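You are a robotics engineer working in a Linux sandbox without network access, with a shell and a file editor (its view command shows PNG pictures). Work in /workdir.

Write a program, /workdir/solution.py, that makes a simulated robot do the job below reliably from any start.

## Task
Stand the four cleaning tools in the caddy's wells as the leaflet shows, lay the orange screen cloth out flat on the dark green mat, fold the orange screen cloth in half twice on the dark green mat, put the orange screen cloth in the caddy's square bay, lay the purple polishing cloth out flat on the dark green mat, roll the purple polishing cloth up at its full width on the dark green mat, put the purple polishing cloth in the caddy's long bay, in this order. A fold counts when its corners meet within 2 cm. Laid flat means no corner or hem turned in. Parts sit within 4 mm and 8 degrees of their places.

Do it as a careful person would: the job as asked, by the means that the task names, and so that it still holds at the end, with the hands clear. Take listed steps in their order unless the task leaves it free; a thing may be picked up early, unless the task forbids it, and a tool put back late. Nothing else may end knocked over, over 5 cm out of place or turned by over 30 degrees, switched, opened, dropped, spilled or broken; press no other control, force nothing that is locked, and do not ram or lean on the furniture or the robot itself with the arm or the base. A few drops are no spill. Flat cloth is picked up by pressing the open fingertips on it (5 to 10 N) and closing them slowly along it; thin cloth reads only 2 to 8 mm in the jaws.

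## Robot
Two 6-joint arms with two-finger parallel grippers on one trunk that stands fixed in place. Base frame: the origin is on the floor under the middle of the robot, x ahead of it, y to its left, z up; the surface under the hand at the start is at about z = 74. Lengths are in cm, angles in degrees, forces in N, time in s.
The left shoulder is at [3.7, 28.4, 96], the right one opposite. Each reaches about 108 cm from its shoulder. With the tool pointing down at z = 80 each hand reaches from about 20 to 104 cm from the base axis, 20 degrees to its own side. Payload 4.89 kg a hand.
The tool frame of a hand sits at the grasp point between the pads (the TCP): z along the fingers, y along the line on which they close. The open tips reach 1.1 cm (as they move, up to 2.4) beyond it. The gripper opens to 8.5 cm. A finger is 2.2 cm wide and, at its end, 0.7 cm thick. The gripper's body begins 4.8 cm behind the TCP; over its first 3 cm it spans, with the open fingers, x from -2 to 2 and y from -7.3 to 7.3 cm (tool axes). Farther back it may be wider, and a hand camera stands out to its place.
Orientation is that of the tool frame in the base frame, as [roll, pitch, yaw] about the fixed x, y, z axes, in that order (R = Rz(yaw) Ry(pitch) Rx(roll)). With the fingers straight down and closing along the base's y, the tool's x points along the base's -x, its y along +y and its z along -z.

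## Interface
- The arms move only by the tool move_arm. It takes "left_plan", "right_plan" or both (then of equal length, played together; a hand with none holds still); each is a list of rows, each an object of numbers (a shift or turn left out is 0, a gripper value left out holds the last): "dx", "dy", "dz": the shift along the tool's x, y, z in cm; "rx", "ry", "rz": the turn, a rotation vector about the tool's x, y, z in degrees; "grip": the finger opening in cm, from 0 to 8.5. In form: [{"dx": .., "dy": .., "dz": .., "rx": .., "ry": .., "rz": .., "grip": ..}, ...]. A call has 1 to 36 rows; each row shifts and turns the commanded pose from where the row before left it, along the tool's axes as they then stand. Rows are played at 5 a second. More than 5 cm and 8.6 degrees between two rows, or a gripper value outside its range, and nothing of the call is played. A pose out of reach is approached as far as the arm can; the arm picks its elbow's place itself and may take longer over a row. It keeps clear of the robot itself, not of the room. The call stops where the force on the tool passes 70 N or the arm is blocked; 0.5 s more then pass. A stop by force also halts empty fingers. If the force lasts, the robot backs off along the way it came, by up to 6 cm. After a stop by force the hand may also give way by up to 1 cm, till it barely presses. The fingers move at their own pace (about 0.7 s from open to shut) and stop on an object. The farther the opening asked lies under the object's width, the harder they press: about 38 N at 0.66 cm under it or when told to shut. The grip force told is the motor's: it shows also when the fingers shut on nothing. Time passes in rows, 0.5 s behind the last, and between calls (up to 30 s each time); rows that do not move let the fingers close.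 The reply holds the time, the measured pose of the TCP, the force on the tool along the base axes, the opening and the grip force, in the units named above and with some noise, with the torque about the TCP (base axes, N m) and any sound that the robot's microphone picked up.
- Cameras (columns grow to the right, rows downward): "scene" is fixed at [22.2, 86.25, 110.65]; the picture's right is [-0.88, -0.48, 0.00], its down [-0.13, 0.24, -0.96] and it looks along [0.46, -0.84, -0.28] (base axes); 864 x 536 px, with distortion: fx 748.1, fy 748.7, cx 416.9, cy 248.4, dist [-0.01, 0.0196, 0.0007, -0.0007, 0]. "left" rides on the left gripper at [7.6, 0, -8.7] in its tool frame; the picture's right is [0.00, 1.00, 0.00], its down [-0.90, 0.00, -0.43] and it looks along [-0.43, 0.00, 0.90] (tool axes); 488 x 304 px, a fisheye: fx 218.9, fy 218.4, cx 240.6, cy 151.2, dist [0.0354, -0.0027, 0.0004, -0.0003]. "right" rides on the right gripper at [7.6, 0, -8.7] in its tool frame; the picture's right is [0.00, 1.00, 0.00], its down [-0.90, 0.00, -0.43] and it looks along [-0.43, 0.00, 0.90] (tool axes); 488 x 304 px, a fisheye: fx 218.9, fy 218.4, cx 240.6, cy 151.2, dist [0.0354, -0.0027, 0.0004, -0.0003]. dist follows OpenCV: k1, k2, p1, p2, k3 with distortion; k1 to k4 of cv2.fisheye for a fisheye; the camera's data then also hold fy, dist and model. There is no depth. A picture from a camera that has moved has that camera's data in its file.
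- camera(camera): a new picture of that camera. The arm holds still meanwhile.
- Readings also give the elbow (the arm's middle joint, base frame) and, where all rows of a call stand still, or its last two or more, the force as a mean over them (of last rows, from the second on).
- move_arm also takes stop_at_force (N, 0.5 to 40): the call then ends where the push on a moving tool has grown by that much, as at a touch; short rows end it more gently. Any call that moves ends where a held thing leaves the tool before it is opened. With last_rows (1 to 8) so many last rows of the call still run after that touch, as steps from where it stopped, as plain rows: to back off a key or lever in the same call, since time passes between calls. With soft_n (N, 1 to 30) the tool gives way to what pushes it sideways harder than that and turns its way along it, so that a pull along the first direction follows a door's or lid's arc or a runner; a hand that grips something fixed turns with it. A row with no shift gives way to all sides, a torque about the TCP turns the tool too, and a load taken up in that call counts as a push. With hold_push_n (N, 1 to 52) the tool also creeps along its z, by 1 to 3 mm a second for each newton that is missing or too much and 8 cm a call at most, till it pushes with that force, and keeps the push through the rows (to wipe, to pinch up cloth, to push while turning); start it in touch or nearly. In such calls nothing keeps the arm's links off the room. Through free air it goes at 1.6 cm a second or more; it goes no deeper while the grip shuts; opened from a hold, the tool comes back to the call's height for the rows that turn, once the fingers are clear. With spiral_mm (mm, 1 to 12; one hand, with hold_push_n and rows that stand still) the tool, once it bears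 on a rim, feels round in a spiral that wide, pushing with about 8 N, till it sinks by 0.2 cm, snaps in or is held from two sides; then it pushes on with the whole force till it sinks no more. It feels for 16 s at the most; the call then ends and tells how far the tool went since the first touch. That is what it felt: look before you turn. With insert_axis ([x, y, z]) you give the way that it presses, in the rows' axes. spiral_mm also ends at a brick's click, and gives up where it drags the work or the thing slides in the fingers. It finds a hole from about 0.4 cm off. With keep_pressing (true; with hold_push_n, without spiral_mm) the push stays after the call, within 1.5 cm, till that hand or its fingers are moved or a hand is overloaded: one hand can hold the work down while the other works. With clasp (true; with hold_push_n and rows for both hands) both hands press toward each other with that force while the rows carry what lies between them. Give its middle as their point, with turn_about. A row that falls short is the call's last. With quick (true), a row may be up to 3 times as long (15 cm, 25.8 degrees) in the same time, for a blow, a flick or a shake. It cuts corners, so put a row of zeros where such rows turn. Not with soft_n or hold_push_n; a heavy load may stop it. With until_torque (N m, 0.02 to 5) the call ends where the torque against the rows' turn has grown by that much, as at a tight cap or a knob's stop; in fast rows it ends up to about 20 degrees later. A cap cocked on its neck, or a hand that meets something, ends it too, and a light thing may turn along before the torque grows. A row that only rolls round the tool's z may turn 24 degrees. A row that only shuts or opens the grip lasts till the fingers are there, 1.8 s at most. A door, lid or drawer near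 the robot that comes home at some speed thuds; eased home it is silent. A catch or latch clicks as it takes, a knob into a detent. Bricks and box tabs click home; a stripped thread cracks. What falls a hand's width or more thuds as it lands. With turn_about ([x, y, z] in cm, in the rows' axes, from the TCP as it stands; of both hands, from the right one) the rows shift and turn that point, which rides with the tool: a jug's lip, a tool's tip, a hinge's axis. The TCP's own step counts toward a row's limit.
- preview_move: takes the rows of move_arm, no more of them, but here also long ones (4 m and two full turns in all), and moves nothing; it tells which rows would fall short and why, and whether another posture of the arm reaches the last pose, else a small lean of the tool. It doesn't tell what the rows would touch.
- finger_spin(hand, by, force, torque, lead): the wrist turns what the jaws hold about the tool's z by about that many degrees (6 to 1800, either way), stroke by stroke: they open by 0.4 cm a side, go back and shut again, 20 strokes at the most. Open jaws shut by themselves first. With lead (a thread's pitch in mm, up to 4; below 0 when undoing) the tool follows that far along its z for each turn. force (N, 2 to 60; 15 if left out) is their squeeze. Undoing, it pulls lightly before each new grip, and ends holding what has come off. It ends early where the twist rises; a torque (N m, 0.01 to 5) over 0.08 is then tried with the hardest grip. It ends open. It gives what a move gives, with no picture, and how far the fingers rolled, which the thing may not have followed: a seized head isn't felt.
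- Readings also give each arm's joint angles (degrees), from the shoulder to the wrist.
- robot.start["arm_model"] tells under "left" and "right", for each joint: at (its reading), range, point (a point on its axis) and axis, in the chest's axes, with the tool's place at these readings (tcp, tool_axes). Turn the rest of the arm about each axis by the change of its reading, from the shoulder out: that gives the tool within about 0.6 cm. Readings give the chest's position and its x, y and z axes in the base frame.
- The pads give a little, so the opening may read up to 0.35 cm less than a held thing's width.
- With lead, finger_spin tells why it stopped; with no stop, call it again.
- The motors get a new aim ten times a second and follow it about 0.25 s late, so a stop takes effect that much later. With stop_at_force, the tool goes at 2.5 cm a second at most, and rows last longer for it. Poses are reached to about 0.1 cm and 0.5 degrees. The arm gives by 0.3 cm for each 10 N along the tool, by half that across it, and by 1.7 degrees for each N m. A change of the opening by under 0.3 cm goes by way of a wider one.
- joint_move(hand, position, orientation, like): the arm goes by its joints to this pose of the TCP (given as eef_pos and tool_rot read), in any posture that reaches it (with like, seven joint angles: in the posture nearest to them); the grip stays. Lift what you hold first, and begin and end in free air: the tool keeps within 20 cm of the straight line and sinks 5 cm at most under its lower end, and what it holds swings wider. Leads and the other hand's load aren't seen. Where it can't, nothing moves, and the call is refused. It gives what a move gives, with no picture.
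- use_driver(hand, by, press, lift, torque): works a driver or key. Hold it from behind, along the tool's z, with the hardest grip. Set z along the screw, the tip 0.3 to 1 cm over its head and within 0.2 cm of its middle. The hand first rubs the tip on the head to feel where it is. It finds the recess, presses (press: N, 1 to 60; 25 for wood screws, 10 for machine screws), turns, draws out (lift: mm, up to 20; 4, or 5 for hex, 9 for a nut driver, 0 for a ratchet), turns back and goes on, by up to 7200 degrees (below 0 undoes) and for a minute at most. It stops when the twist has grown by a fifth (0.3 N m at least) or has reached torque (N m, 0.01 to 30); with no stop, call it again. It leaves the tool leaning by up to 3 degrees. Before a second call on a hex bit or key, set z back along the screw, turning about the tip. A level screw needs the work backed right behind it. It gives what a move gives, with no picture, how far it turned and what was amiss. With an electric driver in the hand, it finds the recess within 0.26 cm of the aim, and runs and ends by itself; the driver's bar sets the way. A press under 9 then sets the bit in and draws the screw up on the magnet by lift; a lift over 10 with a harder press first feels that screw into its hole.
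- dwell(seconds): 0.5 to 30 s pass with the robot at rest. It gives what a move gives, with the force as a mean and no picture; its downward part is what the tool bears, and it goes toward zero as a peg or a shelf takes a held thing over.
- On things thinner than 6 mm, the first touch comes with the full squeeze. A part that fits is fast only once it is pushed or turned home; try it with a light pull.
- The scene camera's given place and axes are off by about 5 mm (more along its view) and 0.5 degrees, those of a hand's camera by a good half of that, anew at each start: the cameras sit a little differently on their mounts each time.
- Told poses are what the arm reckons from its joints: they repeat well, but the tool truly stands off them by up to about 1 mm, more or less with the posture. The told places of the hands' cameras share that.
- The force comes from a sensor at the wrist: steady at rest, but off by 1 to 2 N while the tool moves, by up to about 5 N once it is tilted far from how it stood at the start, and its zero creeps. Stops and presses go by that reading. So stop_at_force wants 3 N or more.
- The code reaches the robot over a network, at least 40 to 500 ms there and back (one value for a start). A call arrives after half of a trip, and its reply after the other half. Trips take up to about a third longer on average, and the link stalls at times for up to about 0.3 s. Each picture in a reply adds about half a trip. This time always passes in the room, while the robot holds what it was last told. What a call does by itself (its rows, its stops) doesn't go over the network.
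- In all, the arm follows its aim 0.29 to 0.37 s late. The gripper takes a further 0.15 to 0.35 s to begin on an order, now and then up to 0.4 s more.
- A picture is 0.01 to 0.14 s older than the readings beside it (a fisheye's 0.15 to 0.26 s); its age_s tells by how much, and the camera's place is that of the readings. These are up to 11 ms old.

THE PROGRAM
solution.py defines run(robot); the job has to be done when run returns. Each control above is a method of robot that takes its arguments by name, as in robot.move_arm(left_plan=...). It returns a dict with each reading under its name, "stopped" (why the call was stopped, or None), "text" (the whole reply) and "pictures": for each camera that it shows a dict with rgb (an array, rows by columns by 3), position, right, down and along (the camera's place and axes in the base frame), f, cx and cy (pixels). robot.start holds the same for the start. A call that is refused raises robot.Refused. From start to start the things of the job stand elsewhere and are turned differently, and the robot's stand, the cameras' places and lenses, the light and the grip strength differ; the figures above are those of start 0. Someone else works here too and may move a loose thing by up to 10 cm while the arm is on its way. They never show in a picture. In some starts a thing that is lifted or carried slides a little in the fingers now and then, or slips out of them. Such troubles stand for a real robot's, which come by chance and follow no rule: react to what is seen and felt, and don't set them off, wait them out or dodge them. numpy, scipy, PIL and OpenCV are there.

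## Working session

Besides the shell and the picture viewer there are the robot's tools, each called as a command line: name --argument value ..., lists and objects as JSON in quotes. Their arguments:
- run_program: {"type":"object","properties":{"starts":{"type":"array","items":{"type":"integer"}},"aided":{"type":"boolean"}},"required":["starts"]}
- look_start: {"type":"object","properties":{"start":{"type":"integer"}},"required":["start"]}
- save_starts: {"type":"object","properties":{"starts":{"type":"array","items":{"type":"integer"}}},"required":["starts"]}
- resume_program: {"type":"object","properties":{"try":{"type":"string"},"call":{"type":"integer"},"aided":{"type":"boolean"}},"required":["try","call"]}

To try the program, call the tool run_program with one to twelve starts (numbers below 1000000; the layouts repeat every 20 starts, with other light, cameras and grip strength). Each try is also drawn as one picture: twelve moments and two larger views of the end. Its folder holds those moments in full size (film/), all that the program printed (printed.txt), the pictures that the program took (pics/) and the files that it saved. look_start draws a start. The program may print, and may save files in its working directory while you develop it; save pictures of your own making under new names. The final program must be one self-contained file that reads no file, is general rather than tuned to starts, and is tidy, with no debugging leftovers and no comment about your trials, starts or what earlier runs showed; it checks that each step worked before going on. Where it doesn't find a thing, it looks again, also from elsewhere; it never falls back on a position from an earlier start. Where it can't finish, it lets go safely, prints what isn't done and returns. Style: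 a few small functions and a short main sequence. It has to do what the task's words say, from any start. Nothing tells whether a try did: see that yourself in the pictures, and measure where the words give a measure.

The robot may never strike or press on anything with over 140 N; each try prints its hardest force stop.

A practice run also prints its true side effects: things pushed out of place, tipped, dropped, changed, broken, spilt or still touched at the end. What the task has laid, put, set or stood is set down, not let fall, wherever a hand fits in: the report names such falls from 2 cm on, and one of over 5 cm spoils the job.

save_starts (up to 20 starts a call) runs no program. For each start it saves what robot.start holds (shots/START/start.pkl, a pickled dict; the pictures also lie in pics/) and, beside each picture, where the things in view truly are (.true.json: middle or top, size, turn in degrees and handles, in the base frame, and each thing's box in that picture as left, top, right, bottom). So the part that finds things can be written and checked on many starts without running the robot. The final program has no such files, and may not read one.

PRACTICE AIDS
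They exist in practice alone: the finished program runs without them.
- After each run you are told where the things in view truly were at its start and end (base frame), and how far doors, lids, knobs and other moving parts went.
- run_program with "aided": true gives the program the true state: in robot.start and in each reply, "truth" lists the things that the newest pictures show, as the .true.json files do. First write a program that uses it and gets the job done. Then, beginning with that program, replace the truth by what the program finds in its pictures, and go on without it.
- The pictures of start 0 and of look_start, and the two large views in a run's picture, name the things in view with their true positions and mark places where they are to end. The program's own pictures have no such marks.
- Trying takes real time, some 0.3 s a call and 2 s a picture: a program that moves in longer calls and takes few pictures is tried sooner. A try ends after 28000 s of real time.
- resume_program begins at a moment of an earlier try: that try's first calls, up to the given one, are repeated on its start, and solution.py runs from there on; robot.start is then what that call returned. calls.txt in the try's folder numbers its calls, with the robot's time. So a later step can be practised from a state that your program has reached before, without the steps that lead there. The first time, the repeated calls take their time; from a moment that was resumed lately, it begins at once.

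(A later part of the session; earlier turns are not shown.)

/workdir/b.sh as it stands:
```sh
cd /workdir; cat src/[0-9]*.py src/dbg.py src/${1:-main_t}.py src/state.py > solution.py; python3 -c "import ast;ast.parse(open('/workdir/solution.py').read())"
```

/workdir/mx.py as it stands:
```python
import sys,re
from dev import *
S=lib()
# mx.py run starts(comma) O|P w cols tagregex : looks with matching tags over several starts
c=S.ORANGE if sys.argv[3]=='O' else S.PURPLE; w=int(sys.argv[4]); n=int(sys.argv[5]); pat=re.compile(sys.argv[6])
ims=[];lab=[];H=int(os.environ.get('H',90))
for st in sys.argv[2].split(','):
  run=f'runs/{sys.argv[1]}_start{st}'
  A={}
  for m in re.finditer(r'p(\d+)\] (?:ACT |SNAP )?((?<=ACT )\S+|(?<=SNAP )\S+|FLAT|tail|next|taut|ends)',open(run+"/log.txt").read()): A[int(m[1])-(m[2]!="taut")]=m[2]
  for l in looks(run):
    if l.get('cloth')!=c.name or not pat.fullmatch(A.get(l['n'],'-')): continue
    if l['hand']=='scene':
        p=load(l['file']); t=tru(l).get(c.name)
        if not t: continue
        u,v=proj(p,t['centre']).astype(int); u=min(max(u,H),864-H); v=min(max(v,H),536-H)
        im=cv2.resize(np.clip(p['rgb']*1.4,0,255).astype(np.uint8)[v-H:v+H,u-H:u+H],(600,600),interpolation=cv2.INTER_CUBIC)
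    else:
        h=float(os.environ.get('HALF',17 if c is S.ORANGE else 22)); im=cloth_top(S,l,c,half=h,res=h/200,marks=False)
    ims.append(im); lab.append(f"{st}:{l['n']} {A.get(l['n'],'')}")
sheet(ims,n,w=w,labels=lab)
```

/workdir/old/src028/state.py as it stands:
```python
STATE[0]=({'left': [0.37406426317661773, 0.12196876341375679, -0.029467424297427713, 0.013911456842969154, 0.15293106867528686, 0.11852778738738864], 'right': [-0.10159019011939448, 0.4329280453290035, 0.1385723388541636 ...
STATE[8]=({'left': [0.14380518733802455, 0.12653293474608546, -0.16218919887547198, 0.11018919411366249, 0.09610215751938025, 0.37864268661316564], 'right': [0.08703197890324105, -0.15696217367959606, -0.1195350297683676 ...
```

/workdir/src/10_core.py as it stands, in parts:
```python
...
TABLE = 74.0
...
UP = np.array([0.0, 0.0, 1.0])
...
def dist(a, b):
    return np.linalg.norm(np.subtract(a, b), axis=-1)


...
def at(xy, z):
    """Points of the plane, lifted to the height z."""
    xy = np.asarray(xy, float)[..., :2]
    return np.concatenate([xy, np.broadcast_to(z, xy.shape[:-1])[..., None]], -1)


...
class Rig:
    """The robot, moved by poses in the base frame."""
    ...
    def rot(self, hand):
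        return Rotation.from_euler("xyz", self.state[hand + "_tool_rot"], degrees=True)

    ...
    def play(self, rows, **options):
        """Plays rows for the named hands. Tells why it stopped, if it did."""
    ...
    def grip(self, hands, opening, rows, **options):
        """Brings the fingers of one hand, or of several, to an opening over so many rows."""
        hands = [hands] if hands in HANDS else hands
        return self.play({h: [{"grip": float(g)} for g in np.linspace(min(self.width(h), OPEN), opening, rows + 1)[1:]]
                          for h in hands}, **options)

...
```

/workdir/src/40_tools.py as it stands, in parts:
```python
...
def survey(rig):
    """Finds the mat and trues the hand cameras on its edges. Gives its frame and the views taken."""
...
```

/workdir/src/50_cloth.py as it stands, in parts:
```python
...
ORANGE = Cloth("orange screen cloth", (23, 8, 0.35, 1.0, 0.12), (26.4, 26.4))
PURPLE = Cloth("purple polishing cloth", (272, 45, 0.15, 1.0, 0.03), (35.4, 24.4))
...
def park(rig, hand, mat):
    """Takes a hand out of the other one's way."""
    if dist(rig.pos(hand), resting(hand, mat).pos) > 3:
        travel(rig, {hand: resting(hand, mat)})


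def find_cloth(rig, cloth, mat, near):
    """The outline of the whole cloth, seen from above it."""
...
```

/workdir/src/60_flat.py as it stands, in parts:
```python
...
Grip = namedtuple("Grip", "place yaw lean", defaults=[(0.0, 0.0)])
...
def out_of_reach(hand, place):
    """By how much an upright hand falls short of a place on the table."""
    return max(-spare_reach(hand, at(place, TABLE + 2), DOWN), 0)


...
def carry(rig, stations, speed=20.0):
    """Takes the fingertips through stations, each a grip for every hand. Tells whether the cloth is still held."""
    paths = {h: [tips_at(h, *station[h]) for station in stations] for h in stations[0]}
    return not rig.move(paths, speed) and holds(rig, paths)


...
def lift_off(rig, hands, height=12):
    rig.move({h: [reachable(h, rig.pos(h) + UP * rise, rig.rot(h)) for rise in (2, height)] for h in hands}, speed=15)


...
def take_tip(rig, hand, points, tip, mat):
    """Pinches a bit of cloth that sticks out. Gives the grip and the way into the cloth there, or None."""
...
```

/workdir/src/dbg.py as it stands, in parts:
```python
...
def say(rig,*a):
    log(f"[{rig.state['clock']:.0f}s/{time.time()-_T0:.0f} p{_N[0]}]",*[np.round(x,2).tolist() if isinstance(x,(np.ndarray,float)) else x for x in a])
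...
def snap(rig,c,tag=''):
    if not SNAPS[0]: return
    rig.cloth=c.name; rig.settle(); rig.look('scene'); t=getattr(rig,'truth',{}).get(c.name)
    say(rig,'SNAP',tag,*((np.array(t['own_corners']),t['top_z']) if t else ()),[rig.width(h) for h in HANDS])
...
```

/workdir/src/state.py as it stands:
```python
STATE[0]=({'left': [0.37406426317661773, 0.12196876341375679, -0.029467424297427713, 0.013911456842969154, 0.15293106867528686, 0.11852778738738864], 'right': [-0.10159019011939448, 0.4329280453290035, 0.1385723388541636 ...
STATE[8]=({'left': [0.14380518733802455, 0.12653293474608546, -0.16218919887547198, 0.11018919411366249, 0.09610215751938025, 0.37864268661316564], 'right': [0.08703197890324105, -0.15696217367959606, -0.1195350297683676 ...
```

View /workdir/v/a.png

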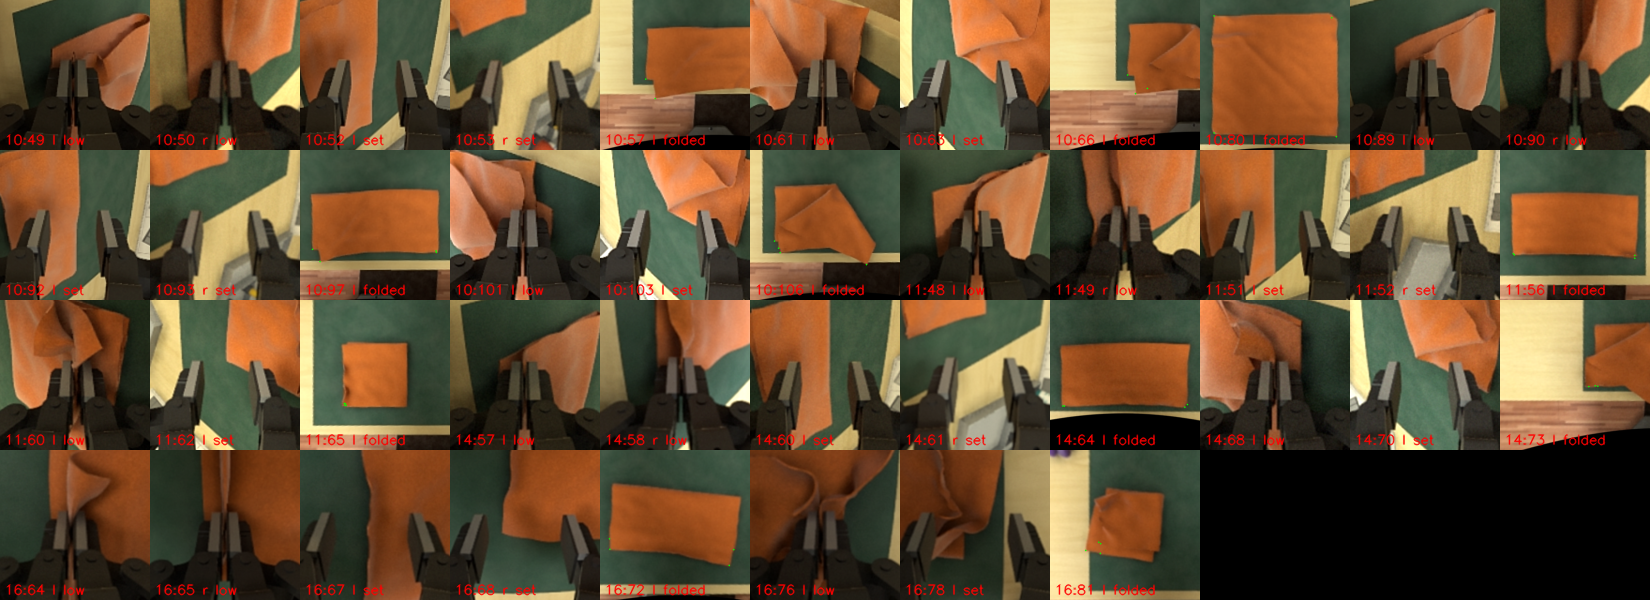

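```bash
cd /workdir; for s in 8 19 14 13; do echo == $s; awk '/TOOLS/{f=1} f' runs/030_start$s/log.txt | grep -v -E "PEEK|SNAP" | awk '/ACT open/{g=1} /ACT (lay|drag|unf|cen|fol)/{g=0} g' | sed 's/\/[0-9]* p/ p/; s/ top.*//' | cut -c1-110 | tr '\n' ';'; echo; done; HALF=24 python3 mx.py 030 8,19,14 O 140 12 'open|tail|taut|FLAT'
```

```text
== 8
[329s p52] ACT open;[346s p52] pinched [0.53] [0.26];[358s p53] tail 19.02 T [ 9.2 12.4  6.  19.9];[381s p53] pinched [0.32] [0.23];[397s p54] tail 30.95 T [ 5.9 17.  18.  25.9];[410s p54] pinched [0.23] [0.25];[416s p54] taut 24.33 26.4 [(-1.3, 0.27), (1.4, 0.23)];[433s p56] orange [14.8] 0.41 0 T [10.5 19.4 15.9 23.6];[433s p56] ACT open;[446s p56] pinched [0.17] [0.26];[460s p57] tail 28.12 T [19.6  2.5 14.3  6.6];[485s p57] pinched [0.23] [0.33];[497s p58] tail 24.87 T [14.1 17.8 15.6  9.5];[518s p58] pinched [0.36] [0.02];[530s p59] tail 18.41 T [ 2.8  3.2  8.7 10.2];[548s p61] orange [19.5] 0.21 0 T [ 2.8  2.9 11.8 13. ];[548s p61] ACT open;[559s p61] pinched [0.0] [-0.02];   STOP 571.2 stopped in row 10 (left hand): the held thing left the tool; the commanded pose is now the measu;   STOP 575.8 stopped in row 11 (left hand): the held thing left the tool; the commanded pose is now the measu;[576s p61] pinched [0.57] [0.03];[599s p63] orange [19.5] 0.22 0 T [ 2.8  2.9 13.6 14.9];[599s p63] ACT open;[609s p63] pinched [0.8] [0.62];[623s p64] tail 16.11 T [ 8.6 16.5 15.1  7.3];[646s p64] pinched [0.32] [0.31];[658s p65] tail 20.34 T [11.6  5.8 11.9  7.6];[676s p65] pinched [0.88] [0.35];[692s p66] tail 25.34 T [23.5 16.7 13.3  9.6];[703s p66] pinched [0.23] [0.6];[709s p66] taut 18.86 21.32 [(-0.4, 0.57), (0.8, 0.21)];[728s p68] orange [15.9] 0.38 0 T [23.7 19.5 17.4  6.6];[728s p68] ACT open;[742s p68] pinched [0.84] [0.16];[754s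 p69] tail 26.19 T [22.8 10.7 18.6  6.4];[774s p69] pinched [0.36] [0.16];[790s p70] tail 29.05 T [24.5 22.4 14.  10.2];[812s p70] pinched [0.4] [0.16];[828s p71] tail 28.63 T [20.7 12.8 20.4 15. ];[845s p71] pinched [0.44] [0.23];[852s p71] taut 21.92 25.51 [(-1.9, 0.36), (1.6, 0.36)];[870s p73] orange [13.3] 0.36 0 T [18.2 14.3 22.2 16. ];[870s p73] FLAT 0.36;
== 19
[240s p36] ACT open;[251s p36] pinched [0.81] [0.26];[264s p37] tail 28.56 T [17.5 14.  17.5 13.8];[285s p37] pinched [0.2] [0.17];[297s p38] tail 25.07 T [ 5.8 17.5 20.5  3.6];[320s p38] pinched [0.41] [0.22];[336s p39] tail 25.49 T [ 7.5 20.4 12.8 19.5];[349s p39] pinched [0.0] [0.06];[366s p39] pinched [0.0] [-0.07];[387s p39] pinched [0.17] [0.07];[392s p39] taut 23.57 25.62 [(-1.4, 0.35), (1.8, 0.17)];[413s p41] orange [13.7] 0.38 0 T [11.  20.4 12.4 24. ];[413s p41] ACT open;[430s p41] pinched [0.93] [0.19];[443s p42] tail 24.92 T [ 4.  20.5  9.2 18.4];[469s p42] pinched [0.29] [0.2];[481s p43] tail 23.59 T [ 9.3 15.2 14.6  9.1];[503s p43] pinched [0.84] [0.24];[518s p44] tail 26.52 T [ 7.1 20.8 12.4 19.8];[531s p44] pinched [0.0] [0.05];[549s p44] pinched [0.0] [-0.07];[566s p44] pinched [0.0] [0.06];[590s p46] orange [16.9] 0.37 0 T [ 7.  20.9 12.3 20.4];[590s p46] ACT open;[603s p46] pinched [0.41] [0.11];[616s p47] tail 25.63 T [ 4.1 22.5 12.8 18.9];[637s p47] pinched [0.81] [0.02];[649s p48] tail 23.69 T [ 7.5 15.7 18.  12.8];[673s p48] pinched [0.23] [0.39];[689s p49] tail 27.54 T [ 6.6 21.8 14.8 14.2];[702s p49] pinched [0.2] [0.14];[708s p49] taut 20.11 22.99 [(-1.4, 0.23), (1.3, 0.2)];[729s p51] orange [16.0] 0.37 0 T [10.5 19.6 11.3 21. ];[729s p51] ACT open;[744s p51] pinched [0.81] [0.42];[756s p52] tail 26.89 T [12.  19.7  9.9 20.3];[776s p52] pinched [0.32] [0.13];[788s p53] tail 22.75 T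 [ 8.7 16.4 16.2  5.3];[811s p53] pinched [0.2] [0.19];[827s p54] tail 27.51 T [13.5 19.3 12.  18.7];[840s p54] pinched [0.29] [0.16];[847s p54] taut 21.16 24.63 [(-1.8, 0.2), (1.0, 0.23)];[868s p56] orange [17.5] 0.5 0 T [22.3 16.  20.5 22. ];[868s p56] FLAT 0.5;
== 14
[190s p36] ACT open;[208s p36] pinched [0.68] [0.34];[222s p37] tail 16.47 T [10.8  8.4  1.5 17.2];[247s p37] pinched [0.33] [0.23];[260s p38] tail 26.34 T [15.8  9.1 14.9 10.3];[280s p38] pinched [0.24] [0.19];[295s p39] tail 29.17 T [ 5.5 21.8 18.8  8.5];[308s p39] pinched [0.88] [0.19];[315s p39] taut 23.49 28.95 [(-1.5, 0.2), (2.2, 0.84)];[332s p41] orange [17.6] 0.48 0 T [17.6 23.4 23.  12.8];[684s p76] ACT open;[697s p76] pinched [0.24] [0.25];[709s p77] tail 27.46 T [15.9 13.7 11.3  9.1];[736s p77] pinched [0.33] [0.15];[751s p78] tail 30.26 T [23.9 24.5 13.  13.9];[762s p78] pinched [0.35] [0.14];[768s p78] taut 23.42 25.78 [(-1.1, 0.33), (1.2, 0.33)];[785s p80] orange [14.9] 0.37 0 T [23.2 24.5 13.8 12.6];[785s p80] ACT open;[797s p80] pinched [0.33] [0.32];[808s p81] tail 26.98 T [14.8 14.8 16.4 14.3];[828s p81] pinched [0.4] [0.28];[843s p82] tail 28.17 T [18.9 14.8 16.8 12.1];[864s p82] pinched [0.24] [0.18];[875s p83] tail 25.16 T [12.9 17.9 16.5  8. ];[888s p84] orange [16.7] 0.39 0 T [13.1 18.9 17.9  8. ];[888s p84] FLAT 0.39;
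== 13
[347s p50] ACT open;[360s p50] pinched [0.35] [0.42];[375s p51] tail 18.01 T [ 6.4 18.5  2.1 10.9];[395s p51] pinched [0.51] [0.44];[411s p52] tail 22.38 T [ 4.9 19.5  5.5 19.5];   STOP 430.4 stopped in row 15 (left hand): the held thing left the tool; the commanded pose is now the measu;[434s p52] pinched [0.32] [0.22];[449s p53] tail 22.66 T [ 6.  19.3  6.9 22.1];[465s p55] orange [18.6] 0.3 0 T [ 6.  18.9  7.1 21.9];[465s p55] ACT open;[477s p55] pinched [0.0] [-0.07];[498s p55] pinched [0.0] [-0.04];[520s p55] pinched [0.0] [-0.05];[532s p57] orange [18.4] 0.3 0 T [ 6.  19.3  6.7 21.9];[532s p57] ACT open;[544s p57] pinched [0.19] [0.23];[556s p58] tail 21.8 T [17.7 12.9 10.7  5.7];[577s p58] pinched [0.27] [0.18];[593s p59] tail 30.42 T [19.4 22.1 10.3 16.7];[610s p59] pinched [0.24] [0.13];[616s p59] taut 23.95 27.07 [(-1.6, 0.24), (1.1, 0.24)];[634s p61] orange [15.7] 0.52 0 T [22.4 24.  19.3 13.4];
```

View /workdir/v/a.png

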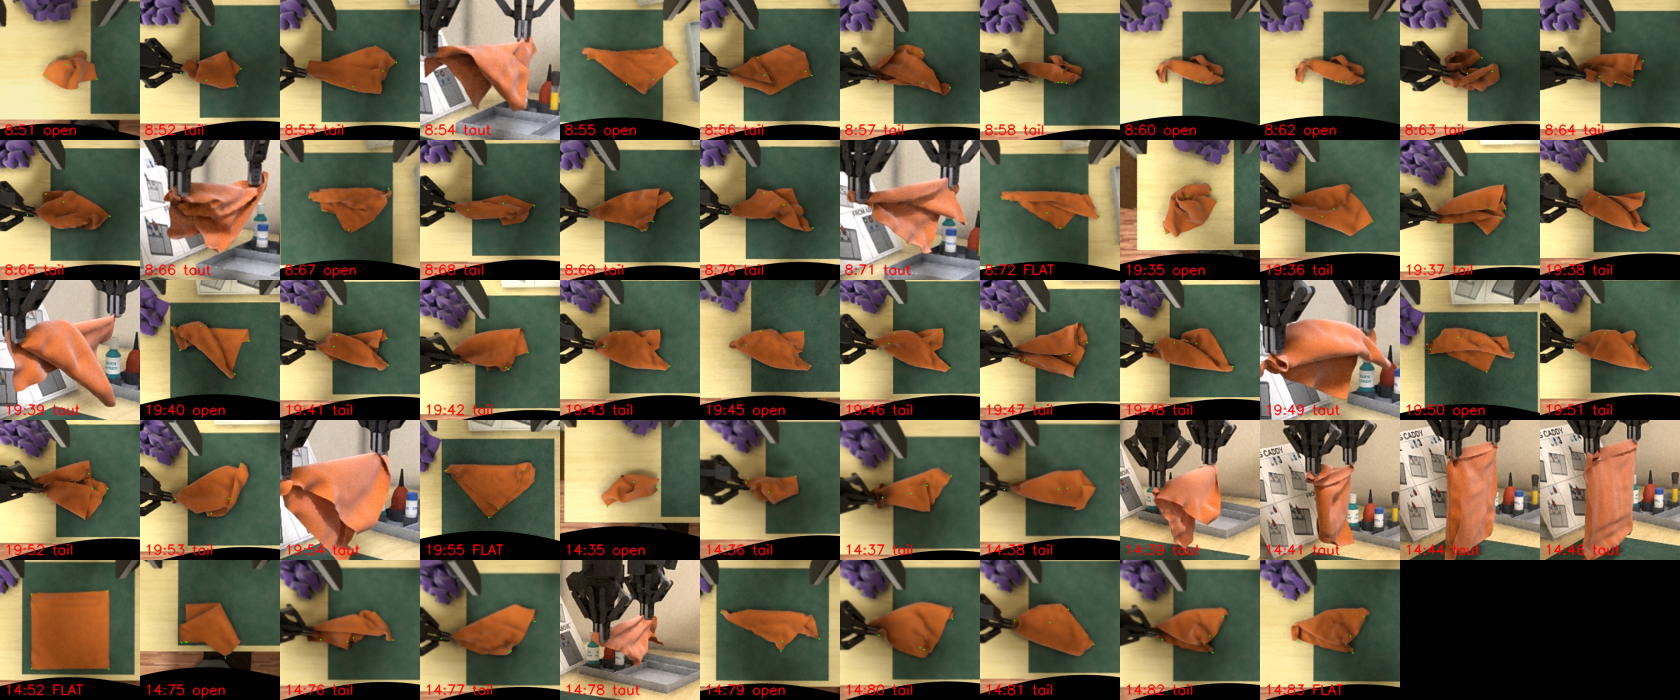

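```bash
cd /workdir; grep -l quick runs/*/calls.txt | head; head -c 600 runs/030_start8/calls.txt; which gcc cc g++ clang; python3 -c "import numba" 2>&1 | tail -1; HALF=17 python3 mx.py 030 17,16 O 210 8 'drag|unfurl|FLAT|lay'
```

```text
1 1.2 s dwell
2 1.6 s camera
3 2.1 s camera
4 4.7 s move_arm
5 6.0 s dwell
6 6.4 s camera
7 6.8 s camera
8 9.7 s move_arm
9 11.0 s dwell
10 11.4 s camera
11 11.8 s camera
12 15.2 s move_arm
13 16.6 s dwell
14 16.9 s camera
15 17.4 s camera
16 22.0 s move_arm
17 23.4 s dwell
18 23.7 s camera
19 24.2 s camera
20 28.2 s move_arm
21 31.9 s move_arm
22 33.2 s dwell
23 33.6 s camera
24 48.2 s move_arm
25 49.6 s dwell
26 49.9 s camera
27 51.9 s move_arm
28 53.2 s dwell
29 53.5 s camera
30 56.9 s move_arm
31 59.5 s move_arm
32 62.0 s move_arm
33 64.2 s move_arm
34 65.5 s dwell
35 65.9 s camera
36 68.8ModuleNotFoundError: No module named 'numba'which: no gcc in (/usr/local/sbin:/usr/local/bin:/usr/sbin:/usr/bin:/sbin:/bin)
which: no cc in (/usr/local/sbin:/usr/local/bin:/usr/sbin:/usr/bin:/sbin:/bin)
which: no g++ in (/usr/local/sbin:/usr/local/bin:/usr/sbin:/usr/bin:/sbin:/bin)
which: no clang in (/usr/local/sbin:/usr/local/bin:/usr/sbin:/usr/bin:/sbin:/bin)
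```

View /workdir/v/a.png

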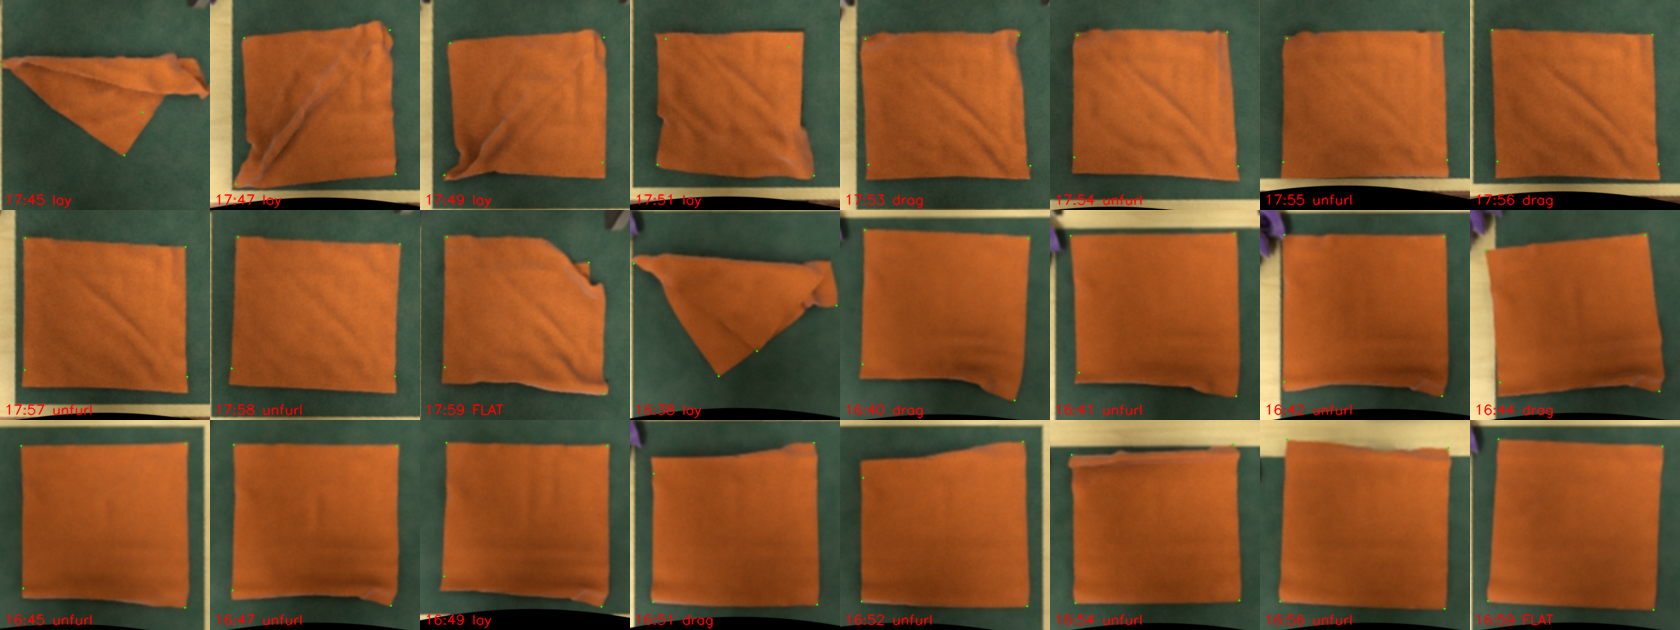

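```bash
cd /workdir; HALF=17 python3 mx.py 030 10,14,13 O 165 10 'drag|unfurl|FLAT|centre'; cp v/a.png v/b.png; HALF=21 python3 mx.py 030 15,18,9 P 165 10 'drag|unfurl|FLAT|centre'; python3 -c "
import cv2,numpy as np
cv2.imwrite('v/a.png',np.vstack([cv2.imread('v/b.png'),cv2.imread('v/a.png')]))"
```

```text
(no output)
```

View /workdir/v/a.png

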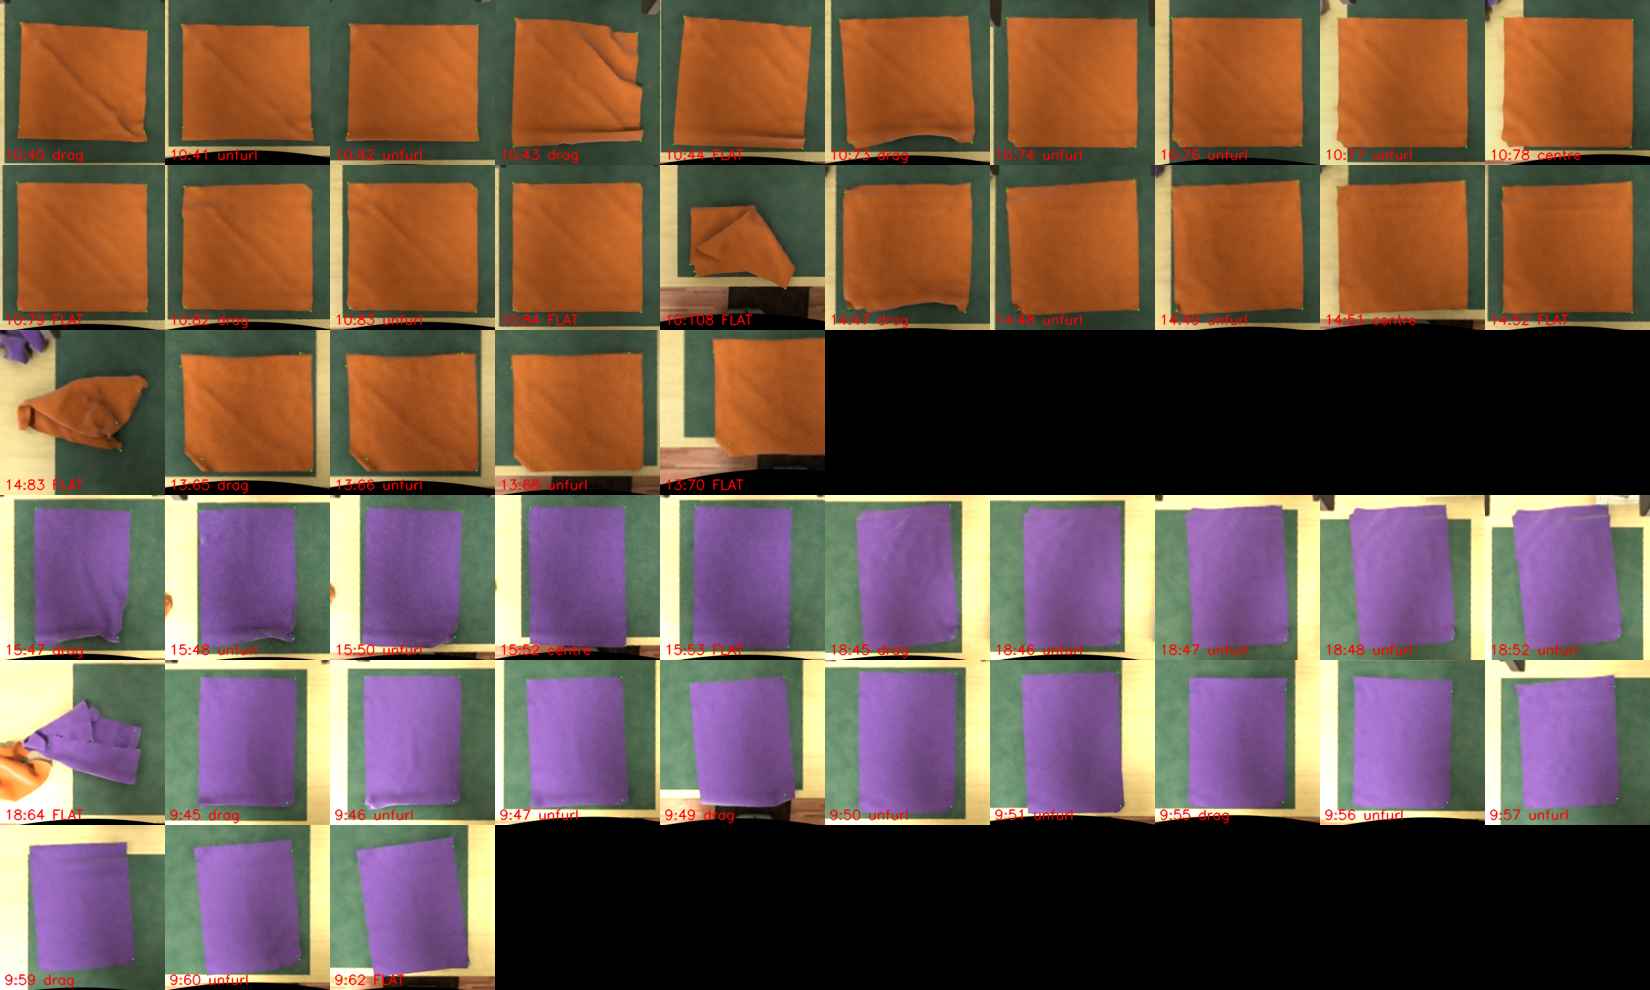

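```bash
cd /workdir; H=75 HALF=14 python3 mx.py 030 11,16 O 165 10 'clamp|over|bay'; cp v/a.png v/b.png; H=85 HALF=18 python3 mx.py 030 15,9,11 P 165 10 'rolled|clamp|over|low|set|bay'; python3 -c "
import cv2,numpy as np
cv2.imwrite('v/a.png',np.vstack([cv2.imread('v/b.png'),cv2.imread('v/a.png')]))"; for s in 15 9 11; do awk '/rolled/{f=1} f' runs/030_start$s/log.txt | grep -E "pinched|SNAP|STOP|SHORT|STOWED" | sed 's/\/[0-9]* p/ p/' | cut -c1-150; done
```

```text
[833s p74] SNAP clamp [[55.4, 12.4, 74.1], [56.5, -10.8, 74.1], [60.6, -11.7, 76.2], [58.0, 8.5, 74.3]] 78.9 [8.47, 2.05]
   STOP 835.9 stopped in row 7 (right hand): the held thing left the tool; the commanded pose is now the measured one
   SHORT 835.9 [(array([ 6.02600829e+01, -2.93915232e-16,  8.38000000e+01]), array([58.89,  0.68, 86.77]))]
[837s p75] SNAP over [[56.1, 12.0, 74.1], [56.8, -10.2, 74.1], [59.3, -11.5, 75.0], [55.4, 6.9, 74.9]] 79.9 [8.47, 2.09]
[844s p76] SNAP low [[56.1, 12.0, 74.1], [56.9, -10.3, 74.1], [59.5, -11.6, 75.0], [55.1, 6.4, 74.6]] 77.8 [8.47, 2.09]
[850s p77] SNAP set [[55.9, 12.2, 74.1], [56.9, -10.4, 74.1], [59.5, -11.7, 75.0], [55.0, 6.7, 74.4]] 78.1 [8.47, 4.99]
[856s p78] STOWED 0 2.1 False
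[875s p79] pinched [0.77] [0.54]
[876s p80] SNAP clamp [[55.9, 12.2, 74.1], [59.8, -9.8, 74.1], [60.1, -10.4, 76.5], [55.0, 6.6, 74.3]] 78.8 [8.47, 0.77]
[884s p81] SNAP over [[61.1, 12.9, 91.2], [60.3, 8.6, 110.7], [60.1, 8.3, 113.2], [60.0, 15.6, 95.6]] 115.1 [8.47, 0.73]
[894s p82] SNAP low [[61.5, 9.1, 74.1], [60.4, -10.4, 74.9], [60.4, -11.3, 77.2], [60.5, 8.7, 74.3]] 79.4 [8.47, 0.68]
[900s p83] SNAP set [[61.5, 9.2, 74.1], [59.7, -10.9, 74.1], [61.1, -11.8, 76.4], [60.5, 8.7, 74.3]] 78.1 [8.47, 4.99]
[905s p84] STOWED 9.5 0 False
[925s p85] pinched [0.79] [0.12]
[926s p86] SNAP clamp [[61.5, 9.1, 74.1], [60.6, -11.1, 74.2], [61.6, -12.4, 77.9], [60.5, 8.7, 74.3]] 79.0 [8.47, 0.79]
[940s p87] SNAP over [[59.7, -65.7, 92.9], [59.6, -56.5, 109.1], [57.9, -56.7, 112.5], [61.7, -66.5, 96.8]] 113.1 [8.47, 0.64]
[948s p88] SNAP low [[59.8, -61.3, 74.5], [57.6, -40.9, 75.1], [55.7, -40.1, 78.3], [61.2, -59.3, 74.6]] 79.9 [8.47, 0.64]
[954s p89] SNAP set [[59.8, -61.3, 74.5], [57.1, -40.7, 74.5], [54.7, -39.7, 76.3], [61.2, -59.3, 74.6]] 78.9 [8.47, 5.04]
[960s p90] STOWED 6 0 True
[1052s p92] SNAP clamp [[69.5, -4.9, 75.1], [64.5, 14.7, 74.7], [63.0, 19.5, 74.1], [66.4, -3.0, 75.2]] 78.5 [8.48, 2.03]
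[1062s p93] SNAP over [[81.7, -38.1, 75.2], [74.7, -29.0, 77.4], [74.7, -27.1, 74.5], [84.8, -35.9, 74.5]] 85.6 [8.48, 1.95]
[1066s p94] SNAP low [[81.7, -39.3, 75.2], [74.0, -27.3, 76.2], [74.6, -27.2, 74.5], [85.4, -35.8, 74.5]] 80.1 [8.48, 1.95]
[1072s p95] SNAP set [[81.7, -39.3, 75.1], [73.9, -27.3, 76.2], [74.6, -27.2, 74.5], [85.4, -35.8, 74.5]] 80.0 [8.48, 4.97]
[1076s p96] STOWED 0 2.1 True
[1000s p120] SNAP clamp [[66.1, 14.5, 74.4], [66.3, -5.9, 75.5], [70.1, -9.6, 74.1], [68.0, 14.2, 74.1]] 78.8 [8.51, 2.01]
[1010s p121] SNAP over [[67.7, -43.4, 74.8], [78.1, -53.2, 80.0], [79.1, -48.1, 75.0], [72.5, -40.9, 76.8]] 85.7 [8.51, 1.95]
[1014s p122] SNAP low [[67.6, -43.4, 74.5], [79.0, -53.1, 77.5], [79.0, -47.9, 74.5], [72.5, -40.0, 77.0]] 80.4 [8.51, 1.95]
[1019s p123] SNAP set [[67.6, -43.4, 74.5], [78.7, -53.3, 77.6], [79.1, -47.7, 74.5], [71.9, -40.1, 77.0]] 80.2 [8.51, 4.95]
[1022s p124] STOWED 0 2.1 False
```

View /workdir/v/a.png

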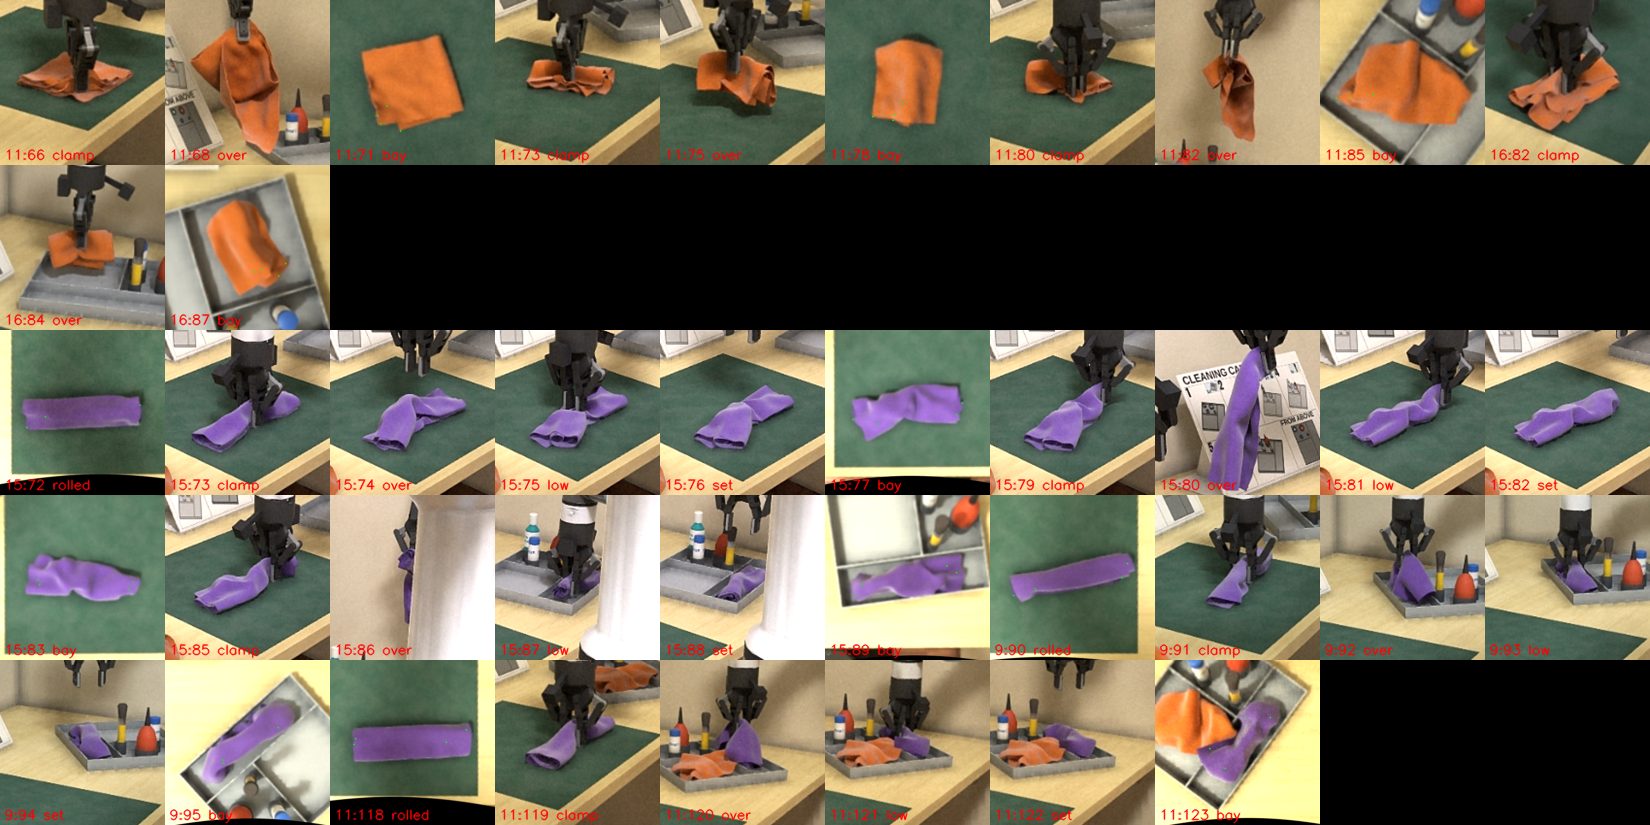

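```bash
cd /workdir; cp -r src old/src030
cat > src/main_p.py <<'E'
def main(robot):
    rig=Rig(robot)
    mat,views=survey(rig); park(rig,'right',mat)
    k=int(abs(robot.start['left_eef_pos'][0])*100)
    def rows(v):
        back=rig.rot('left').inv(); X,Z=np.array([1.,0,0]),UP
        def r(d,t=0): return dict(zip(('dx','dy','dz','rx','ry','rz'),map(float,[*back.apply(d),*back.apply([0,t,0])])))
        two=[1,-1,-1,1]*3; one=[.5]+[-1,1]*5+[-.5]
        return {'H2':[r(X*12*s) for s in two],'H1':[r(X*14.9*s) for s in one],'V1':[r(Z*14.9*s) for s in [1,-1]*6],
                'V2':[r(Z*12*s) for s in [1,1,-1,-1]*3],'W':[r(X*14.9*s,-25*s) for s in one]}[v]
    for j,(c,near) in enumerate(((ORANGE,(-7,33)),(PURPLE,(16,32)))):
        P=find_cloth(rig,c,mat,mat.centre+near); home=P.mean(0)
        tip=max(P[::3],key=lambda p:dist(p,P.mean(0))-out_of_reach('left',p)); say(rig,'ACT','open')
        g,_=take_tip(rig,'left',P,tip,mat)
        if not g: continue
        top=Grip(at((50,mat.centre[1]+25),TABLE+np.hypot(*c.size)+2),0)
        carry(rig,[{'left':Grip(at(g.place,TABLE+30),g.yaw)},{'left':top}]); snap(rig,c,'hang')
        V=['H2','V1','W','V2','H1']
        for v in np.roll(V,(k+2*j)%5):
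            t=rig.state['clock']; rig.play({'left':rows(v)+[{}]*3},quick=True); say(rig,'took',v,rig.state['clock']-t); snap(rig,c,v)
        if j==0: carry(rig,[{'left':Grip(at(home,TABLE+35),0)},{'left':Grip(at(home,TABLE+4),0)}]); rig.grip('left',5,1); lift_off(rig,['left'])
E
sh b.sh main_p
```

```text
(no output)
```

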